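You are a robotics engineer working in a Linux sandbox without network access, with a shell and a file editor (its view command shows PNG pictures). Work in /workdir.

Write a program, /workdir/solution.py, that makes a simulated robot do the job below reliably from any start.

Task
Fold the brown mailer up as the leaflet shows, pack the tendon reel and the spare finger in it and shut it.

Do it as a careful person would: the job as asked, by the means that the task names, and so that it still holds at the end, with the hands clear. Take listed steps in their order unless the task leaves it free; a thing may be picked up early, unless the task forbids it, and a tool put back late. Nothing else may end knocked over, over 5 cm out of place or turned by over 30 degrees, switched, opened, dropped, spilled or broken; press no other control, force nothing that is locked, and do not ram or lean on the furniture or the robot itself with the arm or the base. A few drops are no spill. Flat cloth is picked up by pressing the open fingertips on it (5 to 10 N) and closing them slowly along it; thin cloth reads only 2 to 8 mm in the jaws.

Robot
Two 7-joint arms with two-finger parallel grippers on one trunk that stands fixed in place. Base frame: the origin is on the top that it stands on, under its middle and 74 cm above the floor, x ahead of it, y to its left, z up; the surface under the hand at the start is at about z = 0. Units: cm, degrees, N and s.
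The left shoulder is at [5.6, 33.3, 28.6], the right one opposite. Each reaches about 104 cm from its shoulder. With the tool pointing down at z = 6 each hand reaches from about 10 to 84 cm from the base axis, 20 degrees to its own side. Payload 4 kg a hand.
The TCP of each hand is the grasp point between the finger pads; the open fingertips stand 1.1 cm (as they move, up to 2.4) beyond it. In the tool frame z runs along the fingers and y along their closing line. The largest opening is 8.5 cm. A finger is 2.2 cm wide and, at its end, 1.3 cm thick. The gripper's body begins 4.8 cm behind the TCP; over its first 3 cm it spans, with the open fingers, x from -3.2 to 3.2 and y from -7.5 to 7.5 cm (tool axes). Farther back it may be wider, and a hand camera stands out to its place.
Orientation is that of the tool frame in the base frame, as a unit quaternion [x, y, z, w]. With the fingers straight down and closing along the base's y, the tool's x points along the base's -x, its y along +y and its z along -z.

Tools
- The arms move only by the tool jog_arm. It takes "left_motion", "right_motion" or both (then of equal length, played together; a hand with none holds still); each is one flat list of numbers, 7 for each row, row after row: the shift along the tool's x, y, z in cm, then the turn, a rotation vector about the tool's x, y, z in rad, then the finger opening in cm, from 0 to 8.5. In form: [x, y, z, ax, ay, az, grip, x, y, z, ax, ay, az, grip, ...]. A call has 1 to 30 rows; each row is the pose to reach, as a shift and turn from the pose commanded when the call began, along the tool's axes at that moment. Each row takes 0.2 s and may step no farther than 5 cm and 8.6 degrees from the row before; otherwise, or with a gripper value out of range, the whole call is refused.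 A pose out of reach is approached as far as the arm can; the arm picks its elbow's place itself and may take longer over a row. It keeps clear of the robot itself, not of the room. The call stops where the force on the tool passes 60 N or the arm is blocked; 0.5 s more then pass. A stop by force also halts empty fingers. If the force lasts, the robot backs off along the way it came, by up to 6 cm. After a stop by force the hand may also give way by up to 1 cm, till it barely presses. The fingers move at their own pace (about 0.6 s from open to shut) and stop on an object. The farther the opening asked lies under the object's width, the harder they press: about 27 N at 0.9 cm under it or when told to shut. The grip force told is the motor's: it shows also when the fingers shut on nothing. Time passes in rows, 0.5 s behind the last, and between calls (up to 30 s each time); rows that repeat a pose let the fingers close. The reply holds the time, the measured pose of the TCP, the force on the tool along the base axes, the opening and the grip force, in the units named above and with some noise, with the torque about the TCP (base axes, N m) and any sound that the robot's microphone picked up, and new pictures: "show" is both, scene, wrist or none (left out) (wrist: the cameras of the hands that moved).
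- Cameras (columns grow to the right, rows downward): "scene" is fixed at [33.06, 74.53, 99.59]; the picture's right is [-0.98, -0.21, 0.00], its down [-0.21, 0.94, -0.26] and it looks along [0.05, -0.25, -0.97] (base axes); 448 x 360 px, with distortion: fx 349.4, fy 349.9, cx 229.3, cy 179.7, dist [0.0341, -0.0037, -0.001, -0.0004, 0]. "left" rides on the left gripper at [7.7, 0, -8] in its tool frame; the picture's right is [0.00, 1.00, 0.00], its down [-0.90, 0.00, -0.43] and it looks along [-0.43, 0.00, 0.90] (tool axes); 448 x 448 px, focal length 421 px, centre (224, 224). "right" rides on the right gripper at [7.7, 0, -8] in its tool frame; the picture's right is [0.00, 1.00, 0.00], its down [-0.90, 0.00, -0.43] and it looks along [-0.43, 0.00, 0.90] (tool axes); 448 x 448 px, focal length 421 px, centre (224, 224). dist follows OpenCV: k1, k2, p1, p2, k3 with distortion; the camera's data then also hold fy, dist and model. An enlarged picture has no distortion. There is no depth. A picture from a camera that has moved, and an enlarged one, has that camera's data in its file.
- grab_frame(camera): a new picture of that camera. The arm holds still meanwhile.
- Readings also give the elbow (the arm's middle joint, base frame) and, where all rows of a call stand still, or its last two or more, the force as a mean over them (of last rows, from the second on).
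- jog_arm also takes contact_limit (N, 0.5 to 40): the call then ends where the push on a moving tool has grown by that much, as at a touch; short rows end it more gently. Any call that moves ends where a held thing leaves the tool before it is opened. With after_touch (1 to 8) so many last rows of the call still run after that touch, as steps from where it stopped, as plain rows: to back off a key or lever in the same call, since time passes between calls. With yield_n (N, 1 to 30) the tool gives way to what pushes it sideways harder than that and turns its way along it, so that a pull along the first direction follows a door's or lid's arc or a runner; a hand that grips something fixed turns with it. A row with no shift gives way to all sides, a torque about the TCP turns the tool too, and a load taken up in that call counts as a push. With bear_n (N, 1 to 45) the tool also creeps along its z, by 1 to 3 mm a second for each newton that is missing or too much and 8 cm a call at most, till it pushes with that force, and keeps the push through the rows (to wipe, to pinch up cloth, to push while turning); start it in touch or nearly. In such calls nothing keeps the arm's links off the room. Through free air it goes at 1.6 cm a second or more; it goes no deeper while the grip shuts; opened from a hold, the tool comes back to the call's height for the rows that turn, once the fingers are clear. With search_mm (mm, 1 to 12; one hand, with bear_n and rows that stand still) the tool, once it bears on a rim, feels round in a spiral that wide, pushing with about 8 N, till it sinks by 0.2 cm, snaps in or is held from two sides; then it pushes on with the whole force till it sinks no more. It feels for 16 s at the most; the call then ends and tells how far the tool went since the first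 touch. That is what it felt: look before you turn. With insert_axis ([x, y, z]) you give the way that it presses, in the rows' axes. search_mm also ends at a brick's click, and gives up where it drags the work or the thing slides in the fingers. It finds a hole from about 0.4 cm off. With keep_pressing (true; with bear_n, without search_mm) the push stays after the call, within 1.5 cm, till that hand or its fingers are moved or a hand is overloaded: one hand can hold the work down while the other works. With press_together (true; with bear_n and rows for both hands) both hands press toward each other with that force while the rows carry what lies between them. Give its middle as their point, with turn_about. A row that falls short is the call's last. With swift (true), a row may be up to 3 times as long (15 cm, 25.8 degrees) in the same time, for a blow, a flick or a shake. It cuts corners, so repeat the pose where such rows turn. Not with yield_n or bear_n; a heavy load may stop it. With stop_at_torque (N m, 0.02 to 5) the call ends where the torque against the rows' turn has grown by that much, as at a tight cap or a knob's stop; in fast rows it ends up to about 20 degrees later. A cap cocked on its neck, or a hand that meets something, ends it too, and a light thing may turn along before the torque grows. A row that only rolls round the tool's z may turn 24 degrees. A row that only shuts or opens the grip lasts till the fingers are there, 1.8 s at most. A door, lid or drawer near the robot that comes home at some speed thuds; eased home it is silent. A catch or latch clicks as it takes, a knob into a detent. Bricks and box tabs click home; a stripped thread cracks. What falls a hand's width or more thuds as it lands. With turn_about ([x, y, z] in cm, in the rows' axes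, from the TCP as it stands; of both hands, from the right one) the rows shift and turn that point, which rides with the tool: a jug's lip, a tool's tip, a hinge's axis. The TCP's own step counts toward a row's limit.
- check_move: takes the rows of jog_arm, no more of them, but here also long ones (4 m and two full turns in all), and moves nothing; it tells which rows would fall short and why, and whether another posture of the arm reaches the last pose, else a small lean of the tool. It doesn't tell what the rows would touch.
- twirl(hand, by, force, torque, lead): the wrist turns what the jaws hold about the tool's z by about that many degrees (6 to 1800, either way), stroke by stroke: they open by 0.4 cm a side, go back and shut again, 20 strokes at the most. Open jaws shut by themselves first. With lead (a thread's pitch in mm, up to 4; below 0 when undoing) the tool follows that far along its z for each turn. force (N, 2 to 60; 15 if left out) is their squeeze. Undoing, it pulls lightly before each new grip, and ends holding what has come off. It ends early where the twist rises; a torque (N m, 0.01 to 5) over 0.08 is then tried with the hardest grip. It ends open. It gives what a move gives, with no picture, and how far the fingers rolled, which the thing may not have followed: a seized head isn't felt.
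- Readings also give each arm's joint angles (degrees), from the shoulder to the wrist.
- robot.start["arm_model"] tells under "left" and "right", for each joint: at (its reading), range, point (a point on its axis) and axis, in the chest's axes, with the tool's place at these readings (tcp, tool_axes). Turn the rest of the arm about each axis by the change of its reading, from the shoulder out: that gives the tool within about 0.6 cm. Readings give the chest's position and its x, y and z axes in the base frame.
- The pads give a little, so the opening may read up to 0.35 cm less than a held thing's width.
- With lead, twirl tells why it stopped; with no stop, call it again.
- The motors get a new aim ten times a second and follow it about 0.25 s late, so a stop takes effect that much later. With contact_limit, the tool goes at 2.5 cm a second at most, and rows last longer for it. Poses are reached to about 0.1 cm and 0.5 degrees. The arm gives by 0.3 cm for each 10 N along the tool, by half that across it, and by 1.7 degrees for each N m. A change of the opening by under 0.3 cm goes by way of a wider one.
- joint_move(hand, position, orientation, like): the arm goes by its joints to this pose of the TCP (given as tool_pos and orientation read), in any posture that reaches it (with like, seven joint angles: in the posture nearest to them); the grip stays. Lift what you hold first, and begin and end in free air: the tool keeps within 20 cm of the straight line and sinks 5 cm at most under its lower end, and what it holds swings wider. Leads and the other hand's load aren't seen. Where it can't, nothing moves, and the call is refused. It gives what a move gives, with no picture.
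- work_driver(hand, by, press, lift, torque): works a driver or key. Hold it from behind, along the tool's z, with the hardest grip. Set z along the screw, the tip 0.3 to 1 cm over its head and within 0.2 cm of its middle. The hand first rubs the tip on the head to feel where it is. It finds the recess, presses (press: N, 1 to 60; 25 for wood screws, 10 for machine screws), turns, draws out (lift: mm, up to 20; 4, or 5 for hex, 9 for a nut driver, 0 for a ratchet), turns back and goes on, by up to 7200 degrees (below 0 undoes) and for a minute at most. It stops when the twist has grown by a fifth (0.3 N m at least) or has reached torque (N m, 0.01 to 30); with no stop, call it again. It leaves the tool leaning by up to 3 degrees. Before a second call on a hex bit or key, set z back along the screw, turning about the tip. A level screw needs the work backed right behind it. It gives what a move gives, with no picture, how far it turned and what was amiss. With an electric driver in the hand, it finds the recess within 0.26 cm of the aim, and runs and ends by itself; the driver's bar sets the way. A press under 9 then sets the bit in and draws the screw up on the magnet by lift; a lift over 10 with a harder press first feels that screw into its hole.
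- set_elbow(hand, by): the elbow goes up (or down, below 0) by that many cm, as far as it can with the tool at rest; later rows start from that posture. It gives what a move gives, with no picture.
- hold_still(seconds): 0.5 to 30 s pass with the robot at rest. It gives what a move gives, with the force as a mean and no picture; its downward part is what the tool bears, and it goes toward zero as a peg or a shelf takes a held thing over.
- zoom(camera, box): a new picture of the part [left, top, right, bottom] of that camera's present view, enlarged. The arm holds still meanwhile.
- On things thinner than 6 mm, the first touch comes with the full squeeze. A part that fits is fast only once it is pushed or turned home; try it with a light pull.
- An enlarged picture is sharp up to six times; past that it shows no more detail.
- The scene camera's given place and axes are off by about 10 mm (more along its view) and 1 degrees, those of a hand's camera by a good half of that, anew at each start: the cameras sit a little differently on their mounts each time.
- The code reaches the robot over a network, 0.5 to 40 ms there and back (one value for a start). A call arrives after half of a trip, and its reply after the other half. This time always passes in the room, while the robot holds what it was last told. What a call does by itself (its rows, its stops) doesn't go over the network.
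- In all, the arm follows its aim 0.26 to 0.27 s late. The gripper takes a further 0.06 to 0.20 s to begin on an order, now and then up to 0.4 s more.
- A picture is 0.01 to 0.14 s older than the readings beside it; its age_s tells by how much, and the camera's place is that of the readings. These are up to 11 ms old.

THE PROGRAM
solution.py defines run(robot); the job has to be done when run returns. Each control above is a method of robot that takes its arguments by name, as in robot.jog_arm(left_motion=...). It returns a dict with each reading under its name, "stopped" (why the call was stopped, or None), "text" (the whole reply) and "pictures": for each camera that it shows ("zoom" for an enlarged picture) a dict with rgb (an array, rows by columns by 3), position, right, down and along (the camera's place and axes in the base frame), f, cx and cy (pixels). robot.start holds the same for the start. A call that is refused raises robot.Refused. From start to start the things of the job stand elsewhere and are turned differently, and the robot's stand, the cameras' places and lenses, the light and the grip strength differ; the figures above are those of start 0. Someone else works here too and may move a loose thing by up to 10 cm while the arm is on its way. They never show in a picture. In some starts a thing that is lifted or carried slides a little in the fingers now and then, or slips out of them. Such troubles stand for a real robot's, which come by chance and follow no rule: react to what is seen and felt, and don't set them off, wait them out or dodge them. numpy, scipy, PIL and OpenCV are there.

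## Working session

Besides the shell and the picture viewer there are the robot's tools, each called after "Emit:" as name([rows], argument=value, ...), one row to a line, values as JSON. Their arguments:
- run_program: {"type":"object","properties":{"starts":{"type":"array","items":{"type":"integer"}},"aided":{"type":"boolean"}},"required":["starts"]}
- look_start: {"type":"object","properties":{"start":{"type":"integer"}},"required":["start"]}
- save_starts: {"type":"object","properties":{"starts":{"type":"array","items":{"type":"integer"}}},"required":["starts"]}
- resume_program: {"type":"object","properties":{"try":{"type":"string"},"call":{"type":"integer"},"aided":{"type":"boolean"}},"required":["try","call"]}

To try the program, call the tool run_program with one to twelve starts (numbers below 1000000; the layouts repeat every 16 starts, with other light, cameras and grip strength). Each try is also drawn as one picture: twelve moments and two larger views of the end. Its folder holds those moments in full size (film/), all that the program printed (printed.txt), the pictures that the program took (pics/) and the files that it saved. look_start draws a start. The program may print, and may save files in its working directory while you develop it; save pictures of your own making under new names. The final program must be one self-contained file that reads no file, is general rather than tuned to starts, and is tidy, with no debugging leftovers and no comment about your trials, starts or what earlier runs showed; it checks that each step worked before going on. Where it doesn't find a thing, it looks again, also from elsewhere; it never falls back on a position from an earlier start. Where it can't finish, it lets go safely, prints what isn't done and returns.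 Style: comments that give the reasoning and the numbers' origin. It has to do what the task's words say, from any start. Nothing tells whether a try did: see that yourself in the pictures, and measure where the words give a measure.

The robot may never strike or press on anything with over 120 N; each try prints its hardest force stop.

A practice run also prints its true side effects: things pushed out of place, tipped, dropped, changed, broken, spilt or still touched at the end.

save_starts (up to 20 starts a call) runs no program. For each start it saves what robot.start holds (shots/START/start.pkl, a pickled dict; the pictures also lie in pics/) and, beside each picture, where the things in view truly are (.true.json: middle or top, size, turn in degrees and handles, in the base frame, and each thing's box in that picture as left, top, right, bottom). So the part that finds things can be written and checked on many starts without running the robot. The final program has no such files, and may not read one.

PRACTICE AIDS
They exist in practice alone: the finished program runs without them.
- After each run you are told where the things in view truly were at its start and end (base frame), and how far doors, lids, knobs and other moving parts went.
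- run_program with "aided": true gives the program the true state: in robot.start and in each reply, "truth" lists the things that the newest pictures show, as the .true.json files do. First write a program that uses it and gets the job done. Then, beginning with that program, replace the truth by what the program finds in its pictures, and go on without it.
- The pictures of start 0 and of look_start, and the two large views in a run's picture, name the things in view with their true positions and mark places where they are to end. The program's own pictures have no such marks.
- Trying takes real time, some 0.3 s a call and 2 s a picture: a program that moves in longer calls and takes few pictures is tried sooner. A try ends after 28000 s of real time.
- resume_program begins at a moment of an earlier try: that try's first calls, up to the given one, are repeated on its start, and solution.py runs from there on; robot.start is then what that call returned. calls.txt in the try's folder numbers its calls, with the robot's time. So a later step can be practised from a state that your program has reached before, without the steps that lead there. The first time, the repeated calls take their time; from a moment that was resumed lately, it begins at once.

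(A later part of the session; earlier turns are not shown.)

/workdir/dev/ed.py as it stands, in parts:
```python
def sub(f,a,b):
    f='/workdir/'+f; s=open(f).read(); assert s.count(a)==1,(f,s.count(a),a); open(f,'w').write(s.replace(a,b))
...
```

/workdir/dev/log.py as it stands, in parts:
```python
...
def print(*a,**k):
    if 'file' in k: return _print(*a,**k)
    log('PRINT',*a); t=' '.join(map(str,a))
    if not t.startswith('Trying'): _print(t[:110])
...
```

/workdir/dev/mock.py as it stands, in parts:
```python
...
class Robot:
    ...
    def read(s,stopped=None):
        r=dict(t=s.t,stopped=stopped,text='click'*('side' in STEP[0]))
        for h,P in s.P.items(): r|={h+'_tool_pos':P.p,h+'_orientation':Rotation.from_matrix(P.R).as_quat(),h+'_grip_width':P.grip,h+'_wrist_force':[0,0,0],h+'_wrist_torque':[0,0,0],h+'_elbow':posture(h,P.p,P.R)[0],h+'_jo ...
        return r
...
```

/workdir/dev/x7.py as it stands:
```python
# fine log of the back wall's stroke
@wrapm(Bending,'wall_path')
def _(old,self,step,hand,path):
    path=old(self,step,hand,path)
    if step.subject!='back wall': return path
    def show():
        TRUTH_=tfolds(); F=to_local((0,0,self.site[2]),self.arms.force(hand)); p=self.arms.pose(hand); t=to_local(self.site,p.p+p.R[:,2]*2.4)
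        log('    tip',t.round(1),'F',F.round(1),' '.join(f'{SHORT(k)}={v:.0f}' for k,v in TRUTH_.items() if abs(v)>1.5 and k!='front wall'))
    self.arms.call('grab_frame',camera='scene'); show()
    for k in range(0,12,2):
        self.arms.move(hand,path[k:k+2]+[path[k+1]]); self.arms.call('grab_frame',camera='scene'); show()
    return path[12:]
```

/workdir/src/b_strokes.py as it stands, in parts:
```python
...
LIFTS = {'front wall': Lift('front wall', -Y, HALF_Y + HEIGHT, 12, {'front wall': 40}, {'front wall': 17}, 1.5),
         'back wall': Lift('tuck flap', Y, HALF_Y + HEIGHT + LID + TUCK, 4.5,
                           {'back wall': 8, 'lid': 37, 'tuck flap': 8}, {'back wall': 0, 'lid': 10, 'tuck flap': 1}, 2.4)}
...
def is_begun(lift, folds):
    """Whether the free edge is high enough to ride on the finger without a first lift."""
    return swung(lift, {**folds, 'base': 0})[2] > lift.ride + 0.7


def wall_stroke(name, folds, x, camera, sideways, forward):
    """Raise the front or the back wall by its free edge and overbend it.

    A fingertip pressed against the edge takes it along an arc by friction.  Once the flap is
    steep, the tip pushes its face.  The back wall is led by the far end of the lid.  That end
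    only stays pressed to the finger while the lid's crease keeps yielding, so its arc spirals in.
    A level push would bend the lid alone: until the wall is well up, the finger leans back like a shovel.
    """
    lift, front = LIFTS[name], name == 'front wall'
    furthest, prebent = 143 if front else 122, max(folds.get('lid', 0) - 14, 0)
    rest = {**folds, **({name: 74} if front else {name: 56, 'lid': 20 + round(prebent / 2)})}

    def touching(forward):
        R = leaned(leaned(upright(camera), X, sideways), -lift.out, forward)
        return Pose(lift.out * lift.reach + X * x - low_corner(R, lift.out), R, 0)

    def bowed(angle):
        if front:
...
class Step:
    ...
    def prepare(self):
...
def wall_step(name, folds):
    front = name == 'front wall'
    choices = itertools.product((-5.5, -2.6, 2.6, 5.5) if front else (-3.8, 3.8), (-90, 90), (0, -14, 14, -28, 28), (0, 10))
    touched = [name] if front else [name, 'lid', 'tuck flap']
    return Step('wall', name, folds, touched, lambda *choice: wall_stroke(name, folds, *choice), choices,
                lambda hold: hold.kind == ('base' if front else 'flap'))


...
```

```bash
cd /workdir && cat dev/ed.py dev/st.py; cat dev/log.py; cat mocks; cat src/d_arms.py
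```

```text
def sub(f,a,b):
    f='/workdir/'+f; s=open(f).read(); assert s.count(a)==1,(f,s.count(a),a); open(f,'w').write(s.replace(a,b))
def cut(f,a,b,new):
    f='/workdir/'+f; s=open(f).read(); assert s.count(a)==1,(f,s.count(a),a); i=s.index(a); j=s.index(b,i) if b else len(s); open(f,'w').write(s[:i]+new+s[j:])
# load a state file into a Job without a robot:  j,steps=load('runs/074_start43/state12.pkl')
import sys,glob,pickle,time
for f in sorted(glob.glob('/workdir/src/[a-g]_*.py')): exec(compile(open(f).read(),f,'exec'))
np.set_printoptions(precision=1,suppress=True,linewidth=200)
def load(path):
    D=pickle.load(open(path,'rb'))
    class R: start=D['reading']
    j=Job(R); j.room=j.arms.room=Room(Table(*D['table']),D['leaflet']); j.room.set_floor(D.get('floor',pickle.load(open('/workdir/dev/floors.pkl','rb'))[int(path.split('start')[1].split('/')[0])%16])); j.site,j.folds,j.seen=D['site'],D['folds'],D['seen']
    for i in LOOKS: j.note(i,D['lying'].get(i.name))
    j.packed=[i for i in LOOKS if i not in j.lying]
    return j,leaflet_steps()[D['k']:]

# ======================= development logging (works aided and unaided) =======================
import pickle,os,time,sys,traceback,base64
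np.set_printoptions(precision=2,suppress=True,linewidth=200)
TRUTH={}; NCALL=[-1]; REC=[]; T0=time.time(); JOB=[None]; TAG=['survey']; LOGF=open('log.txt','w')
CHEAT=globals().get('CHEAT',False); STATE=globals().get('STATE'); SAVE=globals().get('SAVE',True)
def log(*a): print(f'{JOB[0].arms.reading["t"]:4.0f}s c{NCALL[0]}',*a,file=LOGF,flush=True)
def note_truth(r):
    for t in r.get('truth') or []:
        if t['name']!='lid': TRUTH[t['name'].replace('brown mailer ','')]=t
def wrapm(cls,name):
    def deco(f):
        old=getattr(cls,name); setattr(cls,name,lambda self,*a,**k:f(old,self,*a,**k))
    return deco
@wrapm(Arms,'call')
def _(old,self,control,**k):
    NCALL[0]+=1; b4=self.reading; r=old(self,control,**k); note_truth(r)
    if 'left_tool_pos' in r:
        K=[f'{h}_{w}' for h in HANDS for w in('tool_pos','orientation','joint angles','elbow')]
        if 'left_joint angles' in r: pickle.dump((NCALL[0],control,k,{h:tuple(p) for h,p in self.aim.items()},{q:b4[q] for q in K},{q:r[q] for q in K},r['stopped']),open('moves.pkl','ab'))
        for h in HANDS:
            g=JOB[0].room.gap(np.array(r[f'{h}_elbow'],float)[None],JOB[0].room.furniture)[0]
            if g<8 and f'{h}_motion' in k: log(f'   elbow {h} {g:.1f} from furniture, {norm(posture(h,*self.pose(h)[:2])[0]-r[f"{h}_elbow"]):.1f} off')
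    if len(r['text'])>9 and ('click' in r['text'] or 'thud' in r['text']): log('   heard',[l[:60] for l in r['text'].split('\n') if 'click' in l or 'thud' in l])
    if r.get('stopped') and 'as much as was asked' not in r['stopped']: log('   stop:',r['stopped'][:110])
    for ln in r['text'].split('\n'):
        if control=='jog_arm' and ('out of reach' in ln or 'sound' in ln.lower()): log('   ~',ln[:130])
    return r
SHORT=lambda n:''.join(w[0] for w in n.split()) if n not in('lid','left lid wing','right lid wing') else {'lid':'lid','left lid wing':'lwing','right lid wing':'rwing'}[n]
def tfolds(): return {k:t['now'] for k,t in TRUTH.items() if k in PANELS and 'now' in t}
def tsite(n): t=TRUTH[n]; return np.array([*t['centre'][:2],t['yaw']],float)
def serr(site,n='brown mailer'):
    if n not in TRUTH: return np.zeros(3)
    t=tsite(n); return np.r_[to_local(t,site*[1,1,0])[:2],wrap(site[2]-t[2])].round(1)+0.
@wrapm(Looking,'view')
def _(old,self,hand):
    v=old(self,hand)
    if SAVE and TAG[0]!='survey':
        REC.append(dict(tag=TAG[0],call=NCALL[0],hand=hand,p=v.p,R=v.R,f=v.f,centre=v.centre,balls=v.balls,png=cv2.imencode('.png',v.rgb)[1],
                    error=v.lens.error.copy(),wood=v.lens.wood,site=self.site.copy(),seen=dict(self.seen),truth={k:(t.get('now'),t.get('centre'),t.get('yaw')) for k,t in TRUTH.items()}))
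        pickle.dump(REC[-1],open('rec.pkl','ab')); REC.clear()
    return v
@wrapm(Looking,'survey')
def _(old,self):
    JOB[0]=self; note_truth(self.arms.robot.start); old(self)
    log('survey',self.site,serr(self.site),self.room.table,self.room.leaflet,[(s,serr(s,i.name)) for i,s in self.lying.items()],[l.error for l in self.lenses.values()]); TAG[0]='x'
FITS=[]
_rc=read_card
def read_card(*a): FITS.append(_rc(*a)); return FITS[-1]
NF=[0]
@wrapm(Looking,'find_card')
def _(old,self,step=None):
    names=family(step.goal) if step else ()
    NF[0]+=1; was,TAG[0]=TAG[0],('find',NF[0],step and step.title); FITS.clear(); before=self.site; fail=None
    try: old(self,step)
    except Trouble as t: fail=t
    TAG[0]=was; T=tfolds(); e=serr(self.site)
    log(f'  find{NF[0]}','prior',serr(before),'err',e,' '.join(f'{f.share:.2f}/{f.doubt:.2f}' for f in FITS),' '.join(f'{SHORT(k)}={v:.0f}'+(f'({T[k]:.0f})' if k in T else '') for k,v in self.seen.items() if k in names or k=='back wall' or abs(v-T.get(k,v))>6 or (not T and names)),fail or '')
    if CHEAT:
        if fail or norm(e*[1,1,.2])>.45: log('  CHEAT site'); self.site=tsite('brown mailer')
        self.seen={k:T.get(k,v) or .1 for k,v in self.seen.items()}
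    elif fail: raise fail
_fc=fit_card
def fit_card(*a,**k): LASTFIT[:]=LASTFIT[-1:]+[_fc(*a,**k)]; return LASTFIT[-1]
LASTFIT=[]
@wrapm(Looking,'card_has_moved')
def _(old,self,*a):
    NF[0]+=1; was,TAG[0]=TAG[0],('glance',NF[0],()); r=old(self,*a); TAG[0]=was; f,g=LASTFIT[-2:]
    log(f'  glance{NF[0]}','prior',serr(self.site),'fit',serr(f.site),f'{f.share:.2f}/{f.doubt:.2f} free {g.share:.2f}','ALARM' if r else '')
    return norm(serr(self.site)*[1,1,.2])>.6 if CHEAT else r
_fi=find_item
def find_item(views,item,*a):
    r=_fi(views,item,*a)
    if TAG[0]!='survey': log('  item',item.name,r[0],f'{r[1]:.2f}',serr(r[0],item.name))
    return r
@wrapm(Holding,'slide')
def _(old,self,sl,c): log('  slide',sl.cost[c].round(),sl.start,sl.sites[c]); old(self,sl,c)
@wrapm(Holding,'take_hold')
def _(old,self,hand,hold,force):
    old(self,hand,hold,force); H=hold.pose; log('  hold',hand,hold.kind,(H.p+H.R[:,2]*2).round(1),f'lean {lean_of(H.R):.0f} g {self.arms.pose(hand).grip:.2f}')
@wrapm(Bending,'start_flap')
def _(old,self,*a):
    r=old(self,*a)
    if r is None: log('  flap slipped')
    return r
@wrapm(Bending,'bend')
def _(old,self,step,plan):
    R=plan.stroke[2].R; log('  bend',plan.worker,f'm {plan.margin:.1f}','axis',-R[:,2].round(1),'cam',R[:,0].round(1),'tip',(plan.stroke[2].p+R[:,2]*2.4).round(1)); old(self,step,plan)
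@wrapm(Packing,'set_down')
def _(old,self,pose):
    h=self.carried[1]; t=self.arms.touch
    def tt(*a,**k):
        b=self.arms.force(h); r=t(*a,**k); log('  touch',r,'z',self.arms.pose(h).p[2].round(2),'of',(pose.p[2]-OVER_FLOOR).round(2),b,self.arms.force(h)); return r
    self.arms.touch=tt
    try: old(self,pose)
    finally: del self.arms.touch
@wrapm(Packing,'set_aside')
def _(old,self,item,swept): log('  set aside',item.name); old(self,item,swept); log('  now at',self.lying[item],norm((swept-self.lying[item])[:,:2]).min().round(1))
@wrapm(Job,'attempt')
def _(old,self,steps):
    try: return old(self,steps)
    except Trouble as t: log('  TROUBLE',t); raise
@wrapm(Job,'worked')
def _(old,self,step,clicked):
    r=old(self,step,clicked)
    if step.kind=='pack' and step.subject.name in TRUTH: t=TRUTH[step.subject.name]; log('  in box',to_local(tsite('brown mailer'),t['centre']),wrap(t['yaw']-tsite('brown mailer')[2]))
    if not r: log('  NOT DONE')
    return r
@wrapm(Job,'do')
def _(old,self,steps,*a):
    if a: log('== square'); return old(self,steps,*a)
    k=17-len(steps); h=self.held and (self.held[0],[i for i,x in enumerate(HOLDS) if x is self.held[1]][0])
    pickle.dump(dict(k=k,call=NCALL[0],site=self.site,folds=self.folds,seen=self.seen,held=h,anchor=self.anchor and (tuple(self.anchor[0]),self.anchor[1]),aim={h:tuple(p) for h,p in self.arms.aim.items()},
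        table=tuple(self.room.table),leaflet=self.room.leaflet,floor=self.room.floor,lying={i.name:s for i,s in self.lying.items()},lens={h:(l.error,l.wood) for h,l in self.lenses.items()},pressing=self.arms.pressing,truth=TRUTH,
        reading={k:v for k,v in self.arms.reading.items() if k not in('pictures','truth','text','arm_model')}),open(f'state{k}.pkl','wb'))
    log(f'== {k} {steps[0].title} [{time.time()-T0:.0f}s]',self.site.round(1))
    if k>=globals().get('LAST',99): raise Trouble('dev stop')
    old(self,steps)
ARM_MODEL={'left': {'at': [-21.21, 26.53, 20.82, 86.28, -9.77, 68.96, -136.46], 'range': [[-175.0, 175.0], [-126.0, 126.0], [-175.0, 175.0], [2.0, 145.0], [-175.0, 175.0], [-117.0, 117.0], [-175.0, 175.0]], 'point': [[6.0, 33.0, -12.83], [5.81, 33.5, 0.0], [14.34, 37.49, 18.83], [23.5, 40.41, 37.55], [38.01, 53.33, 29.97], [45.19, 60.13, 26.17], [45.2, 60.13, 9.43]], 'axis': [[0.0, 0.0, -1.0], [-0.3618, 0.9323, 0.0], [0.4164, 0.1616, 0.8947], [-0.6346, 0.7563, 0.1588], [0.6767, 0.6431, -0.3586], [-0.6888, 0.725, 0.0004], [0.0001, 0.0006, -1.0]], 'slides': [False, False, False, False, False, False, False], 'tcp': [45.21, 60.14, -4.78], 'tool_axes': [[-1.0, 0.0002, -0.0001], [0.0002, 1.0, 0.0006], [0.0001, 0.0006, -1.0]]}, 'right': {'at': [49.74, 24.94, -0.73, 71.02, 0.36, 84.02, 129.58], 'range': [[-175.0, 175.0], [-126.0, 126.0], [-175.0, 175.0], [2.0, 145.0], [-175.0, 175.0], [-117.0, 117.0], [-175.0, 175.0]], 'point': [[6.0, -33.0, -12.83], [6.41, -33.35, 0.0], [12.63, -26.99, 19.08], [17.87, -19.82, 38.16], [30.58, -3.43, 36.0], [37.28, 4.71, 34.9], [37.28, 4.71, 18.16]], 'axis': [[0.0, 0.0, 1.0], [-0.7632, 0.6462, 0.0], [-0.2724, -0.3217, -0.9068], [-0.7705, 0.6374, 0.0054], [-0.6335, -0.7668, 0.1037], [-0.771, 0.6369, -0.001], [-0.0011, 0.0002, 1.0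]], 'slides': [False, False, False, False, False, False, False], 'tcp': [37.3, 4.71, 3.95], 'tool_axes': [[-1.0, -0.0004, -0.0011], [-0.0004, 1.0, -0.0002], [0.0011, -0.0002, -1.0]]}}
if STATE:
    D={}; _ls=leaflet_steps
    def leaflet_steps(): return _ls()[D['k']:]
    @wrapm(Arms,'__init__')
    def _(old,self,robot,room):
        D.update(pickle.loads(base64.b64decode(STATE[min(STATE,key=lambda t:abs(t-robot.start.get('t',0)))]))); print('t',robot.start.get('t'),list(STATE),file=LOGF)
        if 'left_tool_pos' not in robot.start: robot.start.update(D['reading'])
        robot.start.setdefault('arm_model',ARM_MODEL); old(self,robot,room)
    def _resume(j):
        JOB[0]=j; TAG[0]='x'; TRUTH.update(D['truth']); NCALL[0]=D['call']; j.room=j.arms.room=Room(Table(*D['table']),D['leaflet']); j.room.set_floor(D['floor']); j.site,j.folds,j.seen=D['site'],D['folds'],D['seen']
        for i in LOOKS: j.note(i,D['lying'].get(i.name))
        j.packed=[i for i in LOOKS if i not in j.lying]
        j.held=D['held'] and (D['held'][0],HOLDS[D['held'][1]]); j.anchor=D['anchor'] and (Pose(*D['anchor'][0]),D['anchor'][1]); j.arms.pressing=D['pressing']
        j.arms.aim={h:Pose(*p) for h,p in D['aim'].items()}
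        for h,l in j.lenses.items(): l.error,l.wood=D['lens'][h]
    Looking.survey=_resume
_run=run
_print=print
def print(*a,**k):
    if 'file' in k: return _print(*a,**k)
    log('PRINT',*a); t=' '.join(map(str,a))
    if not t.startswith('Trying'): _print(t[:110])
def run(robot):
    import ctypes,glob,cProfile
    cv2.setNumThreads(1)
    for f in glob.glob(os.path.dirname(np.__file__)+'/../numpy.libs/*openblas*'): ctypes.CDLL(f).scipy_openblas_set_num_threads64_(1)
    P=cProfile.Profile() if globals().get('PROF') else None
    try:
        P.runcall(_run,robot) if P else _run(robot)
        P and P.dump_stats('run.prof')
    except Exception: traceback.print_exc(file=LOGF); LOGF.flush(); print('CRASH',traceback.format_exc()[-300:])
    log('end',f'[{time.time()-T0:.0f}s, cpu {time.process_time():.0f}]',' '.join(f'{SHORT(k)}={v:.0f}' for k,v in tfolds().items()))
#!/bin/sh
# ./mocks S... : two at a time
export OMP_NUM_THREADS=1 OPENBLAS_NUM_THREADS=1
printf '%s\n' "$@" | xargs -P2 -I{} sh -c 'timeout 540 python dev/mock.py {} 2>&1 | tail -3 | cut -c1-150; grep -c TROUBLE /tmp/mock/{}/log.txt'

# ---------------------------------------------------------------------------- driving the arms

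class Arms:
    """The robot's controls in terms of poses in the base frame."""

    def __init__(self, robot, room):
        self.robot, self.room, self.reading, self.clicks = robot, room, robot.start, 0
        self.read_at = time.process_time()
        self.aim = {hand: self.pose(hand) for hand in HANDS}     # what each hand was last told
        self.pressing = None                                      # (hand, force) while one holds the card down
        self.loads = {}                                           # of a hand that carries: balls (x, y, z, radius) in its frame

    def pose(self, hand):
        return Pose(np.array(self.reading[f'{hand}_tool_pos'], float),
                    Rotation.from_quat(self.reading[f'{hand}_orientation']).as_matrix(),
                    float(np.clip(self.reading[f'{hand}_grip_width'], 0, OPEN)))

    def force(self, hand):
        return np.array(self.reading.get(f'{hand}_mean force', self.reading[f'{hand}_wrist_force']), float)

    def torque(self, hand):
        """About the TCP, in N cm."""
        return np.array(self.reading[f'{hand}_wrist_torque'], float) * 100

    def balls(self, hand):
        return arm_balls(hand, *self.pose(hand), np.array(self.reading[f'{hand}_elbow'], float))[0]

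    def call(self, control, **arguments):
        try:
            reading = getattr(self.robot, control)(**arguments)
        except self.robot.Refused as refusal:
            raise Trouble(f'{control} was refused: {refusal}') from refusal
        self.clicks, self.read_at = self.clicks + ('click' in reading['text']), time.process_time()
        if 'left_tool_pos' in reading:
            self.reading = reading
        return reading

    def refresh(self):
        """The world goes on during a long search: take a new reading now and then."""
        if time.process_time() > self.read_at + 12:
            self.call('hold_still', seconds=0.5)

    def settle(self, hand, turn=False):
        """Count from where the hand is.  After a stop the robot does so too, also for its turn."""
        pose, aim = self.pose(hand), self.aim[hand]
        self.aim[hand] = Pose(pose.p, pose.R if turn else aim.R, aim.grip)

    def move(self, hand, poses, stride=4.6, swing=8.2, **options):
        """Run through these poses, a row each or more if far apart.  Returns why it stopped."""
        if self.pressing and self.pressing[0] == hand:
            self.pressing = None
        while poses:
            origin, rows = self.aim[hand], []
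            for pose in poses:
                last = rows[-1] if rows else origin
                turn = rotvec(last.R.T @ pose.R)
                count = int(max(norm(pose.p - last.p) / stride, np.degrees(norm(turn)) / swing)) + 1
                rows += [Pose(last.p + (pose.p - last.p) * share, last.R @ Rotation.from_rotvec(turn * share).as_matrix(), pose.grip)
                         for share in np.arange(1, count + 1) / count]
            batch = list(itertools.takewhile(lambda row: norm(rotvec(origin.R.T @ row.R)) < 2.6, rows[:30]))
            if self.safe_rows(hand, batch) < len(batch):
                self.raise_elbow(hand, 3)
                batch = batch[:self.safe_rows(hand, batch)]
                if not batch:
                    raise Stuck(f'the {hand} elbow has no room')
            motion = [float(value) for row in batch
                      for value in (*(row.p - origin.p) @ origin.R, *rotvec(origin.R.T @ row.R), row.grip)]
            reading = self.call('jog_arm', **{f'{hand}_motion': motion}, **options)
            self.aim[hand], poses, stopped = batch[-1], rows[len(batch):], reading['stopped']
            if 'out of reach' in reading['text'] and norm(self.pose(hand).p - batch[-1].p) > 0.5:
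                stopped = stopped or 'out of reach'
            if stopped:
                self.settle(hand, True)
                if 'held thing left' not in stopped or hand in self.loads:
                    return stopped
                # Also told when fingertips merely come off the card: go on from the nearest row.
                poses = rows[np.argmin([norm(row.p - self.aim[hand].p) for row in batch]):]
                if self.pressing:
                    self.settle(self.pressing[0], True)
                    self.keep_pressing(*self.pressing)
            elif 'bear_n' in options:
                # The robot has crept on by itself, and its aim lies ahead by what the arm gives.
                way = origin.R @ options['insert_axis']
                give = options['bear_n'] * (0.015 + 0.015 * (way @ origin.R[:, 2]) ** 2)
                crept = way * ((self.pose(hand).p - batch[-1].p) @ way + give)
                self.aim[hand], *poses = [row._replace(p=row.p + crept) for row in [batch[-1]] + poses]
        return None

    def elbows(self, hand, rows):
        """Where the elbow will be at these rows: the robot turns its joints by the least that makes each step."""
        model, angles, elbows = self.robot.start['arm_model'][hand], np.array(self.reading[f'{hand}_joint angles'], float), []
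        for row, share in itertools.product(rows, (0.5, 1)):
            R, shift, axes, points = np.eye(3), SHOULDER[hand] * Z, [], []
            for axis, point, change in zip(model['axis'], model['point'], angles - model['at']):
                axes.append(R @ axis)
                points.append(R @ point + shift)
                turn = rot(axes[-1], change)
                R, shift = turn @ R, turn @ (shift - points[-1]) + points[-1]
            p, tool = R @ model['tcp'] + shift, R @ np.transpose(model['tool_axes'])
            jacobian = np.hstack([np.cross(axes, p - points), axes]).T
            step = np.linalg.pinv(jacobian) @ np.r_[row.p - p, rotvec(row.R @ tool.T)] * share
            elbows.append(points[3] + step[:3] @ np.cross(axes[:3], points[3] - points[:3]))
            angles += np.degrees(step)
        return np.array(elbows[1::2])

    def safe_rows(self, hand, rows):
        """That way the elbow drifts to the side, while the plans count on its being up.

        How many of the rows keep it clear of the room, and within a hand's length of up?
        """
        poses, elbows = stacked(rows), self.elbows(hand, rows)
        planned, real = (self.room.arm_gap(arm_balls(hand, *poses, these)[0], len(BALLS)) for these in (None, elbows))
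        now = self.room.arm_gap(self.balls(hand), len(BALLS))
        near = norm(elbows - posture(hand, poses.p, poses.R)[0]) < max(self.drift(hand) + 4, 14)
        near[:3] = True
        return np.logical_and.accumulate(near & (real > np.clip(np.minimum(planned - 2, now - 0.3), min(now - 0.3, 0.1), 2.5))).sum()

    def drift(self, hand):
        return norm(posture(hand, *self.pose(hand)[:2])[0] - self.reading[f'{hand}_elbow'])

    def is_wound_up(self, hand):
        """Joints 1 and 3 can get half a turn round together.  The arm looks the same, but they are next to their ends."""
        return abs(self.reading[f'{hand}_joint angles'][2]) > 100

    def unwind(self, hand):
        """With the upper arm upright the two joints are in line, and turn back without moving anything else."""
        angles = list(self.reading[f'{hand}_joint angles'])
        if abs(angles[1]) < 12:
            self.call('joint_move', hand=hand, position=self.reading[f'{hand}_tool_pos'],
                      orientation=self.reading[f'{hand}_orientation'], like=[float(wrap(angles[0] - angles[2])), 0, 0, *angles[3:]])
            self.settle(hand, True)

    def raise_elbow(self, hand, tolerance):
        """One call takes back about half of the drift."""
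        for _ in range(3):
            if self.drift(hand) > tolerance:
                self.call('set_elbow', hand=hand, by=10)

    def shift(self, hand, by, **options):
        return self.move(hand, [self.aim[hand]._replace(p=self.aim[hand].p + by)], **options)

    def grip(self, hand, opening):
        self.move(hand, [self.aim[hand]._replace(grip=opening)] * 5)

    def touch(self, hand, by, force, stride=0.2):
        """Go slowly until something is felt."""
        return self.shift(hand, by, stride=stride, contact_limit=force) is not None

    def bear(self, hand, poses, force, way=-Z, **options):
        """Run through poses while the robot keeps up a push."""
        return self.move(hand, poses, bear_n=force, insert_axis=(way @ self.aim[hand].R).tolist(), **options)

    def keep_pressing(self, hand, force, pose=None):
        self.bear(hand, [pose or self.aim[hand]] * (4 if pose else 8), force, keep_pressing=True)
        self.pressing = hand, force
```

```bash
cd /workdir && cat > /tmp/t1.py <<'E'
import sys; sys.path.insert(0,'/workdir')
src=''.join(open(f'/workdir/src/{n}.py').read() for n in ('a_core','b_strokes','c_plan'))
exec(src)
for f in ({'lid':14},{'lid':20},{'lid':26},{'lid':30},{'lid':34,'back wall':3},{'lid':40},{'lid':44},{'lid':25,'back wall':12},{'lid':15,'back wall':20}):
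    folds={'front wall':74,**f}
    try:
        s=wall_step('back wall',folds).prepare(); print(f,len(s.strokes),len(s.holds),is_begun(LIFTS['back wall'],folds))
    except Trouble as t: print(f,t)
E
time python /tmp/t1.py
```

```text
{'lid': 14} 32 26 True
{'lid': 20} 32 26 True
{'lid': 26} 32 28 True
{'lid': 30} 32 28 True
{'lid': 34, 'back wall': 3} 24 28 True
{'lid': 40} no stroke keeps clear of the card as it stands
{'lid': 44} 40 28 True
{'lid': 25, 'back wall': 12} 32 28 True
{'lid': 15, 'back wall': 20} 32 26 True
real	0m13.920s
user	0m13.887s
sys	0m0.108s
```

```bash
cd /workdir && python - <<'E'
exec(open('dev/ed.py').read())
sub('src/b_strokes.py',"max(folds.get('lid', 0) - 14, 0)","np.clip(folds.get('lid', 0) - 14, 0, 16)")
E
sed -i "s/{'lid':14},{'lid':20},{'lid':26},{'lid':30},/{'lid':37},{'lid':42},{'lid':40,'back wall':2,'tuck flap':3},/" /tmp/t1.py; python /tmp/t1.py; ./build LAST=3 dev/x7.py; cat dev/mock.py | head -80
```

```text
{'lid': 37} 32 28 True
{'lid': 42} 32 28 True
{'lid': 40, 'back wall': 2, 'tuck flap': 3} 32 28 True
{'lid': 34, 'back wall': 3} 32 28 True
{'lid': 40} 32 28 True
{'lid': 44} 32 28 True
{'lid': 25, 'back wall': 12} 32 28 True
{'lid': 15, 'back wall': 20} 32 26 True
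import sys,glob,os,pickle,time
os.makedirs('/tmp/mock',exist_ok=True); S=int(sys.argv[1]); os.makedirs(f'/tmp/mock/{S}',exist_ok=True); os.chdir(f'/tmp/mock/{S}')
for f in sorted(glob.glob('/workdir/src/[a-g]_*.py'))+['/workdir/dev/tables.py']: exec(compile(open(f).read(),f,'exec'))
rng=np.random.default_rng(S); L={k:np.array(v,float) for k,v in LAY[S%16].items()}; L.setdefault('leaflet',np.array(LEAF.get(S%16,(0,0,0)),float))
STEP=['']; FLOORS=pickle.load(open('/workdir/dev/floors.pkl','rb'))
class Robot:
    class Refused(Exception): pass
    def __init__(s):
        st=pickle.load(open(f'/workdir/shots/{S%16}/start.pkl','rb')); s.t=0
        s.P={h:Pose(np.array(st[h+'_tool_pos'])+[0,0,15],Rotation.from_quat(st[h+'_orientation']).as_matrix(),8.5) for h in HANDS}; s.start=s.read()
    def read(s,stopped=None):
        r=dict(t=s.t,stopped=stopped,text='click'*('side' in STEP[0]))
        for h,P in s.P.items(): r|={h+'_tool_pos':P.p,h+'_orientation':Rotation.from_matrix(P.R).as_quat(),h+'_grip_width':P.grip,h+'_wrist_force':[0,0,0],h+'_wrist_torque':[0,0,0],h+'_elbow':posture(h,P.p,P.R)[0],h+'_joint angles':[0]*7}
        return r
    def hold_still(s,seconds): return s.read()
    def jog_arm(s,**k):
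        h=[h for h in HANDS if h+'_motion' in k][0]; rows=np.reshape(k[h+'_motion'],(-1,7)); P=JOB[0].arms.aim[h]; r=rows[-1]; s.t+=.5+.2*len(rows); stop=None; d=P.R@r[:3]
        assert len(rows)<=30 and 0<=rows[:,6].min() and rows[:,6].max()<=8.5
        if k.get('contact_limit',9)<3: d=d*.55; stop='touch as much as was asked'
        if 'bear_n' in k: w=P.R@k['insert_axis']; d=d-w*k['bear_n']*(.015+.015*(w@P.R[:,2])**2)
        g={3.8:5,.6:1.8}.get(round(r[6],3),max(r[6],.23))
        s.P[h]=Pose(P.p+d,P.R@Rotation.from_rotvec(r[3:6]).as_matrix(),g); return s.read(stop)
def view(self,hand): return hand_camera(self.arms.pose(hand),COLUMNS)
Looking.view=view
def survey(j):
    j.room=j.arms.room=Room(table_of(S),L['leaflet']); j.room.set_floor(FLOORS[S%16]); j.site=L['brown mailer']+(S>15)*rng.normal(size=3)*[2,2,3]
    for i in LOOKS: j.note(i,L[i.name]+(S>15)*rng.normal(size=3)*[2,2,20])
    c=[]
    for h in HANDS*3: c+=j.look_at_card(c,[h])
    print('calibration views',len(c),file=LOGF)
    for i in LOOKS: j.locate(i)
Looking.survey=survey
def read_card(v,site,folds,names=None): return Fit(site+(S>15)*rng.normal(size=3)*[.3,.3,1],folds,1.*bool(v),.1)
def fit_card(v,site,folds,reach=0): return Fit(site,folds,1.,.1)
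def find_item(v,item,table,near): return np.array([*near[:2],near[2] if table else 0]),1.
Arms.elbows=lambda s,h,rows:posture(h,*stacked(rows)[:2])[0]
Arms.raise_elbow=lambda *a:None
Holding.even_out=lambda *a:None
Bending.start_flap=lambda self,h,lift,b:b.p-rot(Z,self.site[2])@lift.out*1.3
SAVE=False
exec(compile(open('/workdir/dev/log.py').read(),'log.py','exec'))
@wrapm(Looking,'look_at')
def _(old,self,*a,**k):
    t=time.time(); NT[0]=0; r=old(self,*a,**k)
    if not r or NT[0]>1 or time.time()-t>3: log('   look',a[1],len(r),'tries',NT[0],f'{time.time()-t:.1f}s')
    return r
NT=[0]
@wrapm(Job,'attempt')
def _(old,self,steps):
    STEP[0]=steps[0].title; return old(self,steps)
@wrapm(Flying,'try_flights')
def _(old,self,f):
    NT[0]+=1; return old(self,f)
if len(sys.argv)>2:
    D=pickle.load(open(sys.argv[2],'rb')); _ls2=leaflet_steps; leaflet_steps=lambda:_ls2()[D['k']:]
    def _res(j):
        JOB[0]=j; TAG[0]='x'; j.room=j.arms.room=Room(Table(*D['table']),D['leaflet']); j.room.set_floor(D.get('floor',FLOORS[S%16])); j.site,j.folds,j.seen=D['site'],D['folds'],D['seen']
        for i in LOOKS: j.note(i,D['lying'].get(i.name))
        j.packed=[i for i in LOOKS if i not in j.lying]
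        j.held=D['held'] and (D['held'][0],HOLDS[D['held'][1]]); j.anchor=D['anchor'] and (Pose(*D['anchor'][0]),D['anchor'][1])
        j.arms.aim={h:Pose(*p) for h,p in D['aim'].items()}; j.arms.robot.P=dict(j.arms.aim); j.arms.reading=j.arms.robot.read()
    Looking.survey=_res
_ar=air_route; NA=[0]
def air_route(room,hand,start,goal,other,dots,load,*a):
    t=time.time(); r=_ar(room,hand,start,goal,other,dots,load,*a)
    if r is None:
        NA[0]+=1; log(f'      no route {NA[0]}',hand,polar(hand,start).round(),polar(hand,goal).round(),len(load),f'{time.time()-t:.1f}s')
        pickle.dump((tuple(room.table),room.leaflet,{i.name:s for i,s in JOB[0].lying.items()},hand,tuple(start),tuple(goal),other,dots,load),open(f'route{NA[0]}.pkl','wb'))
    return r
run(Robot()); _print(S,'  ',f'{time.time()-T0:.0f}s cpu, sim {JOB[0].arms.reading["t"]:.0f}s, calls {NCALL[0]}')
```

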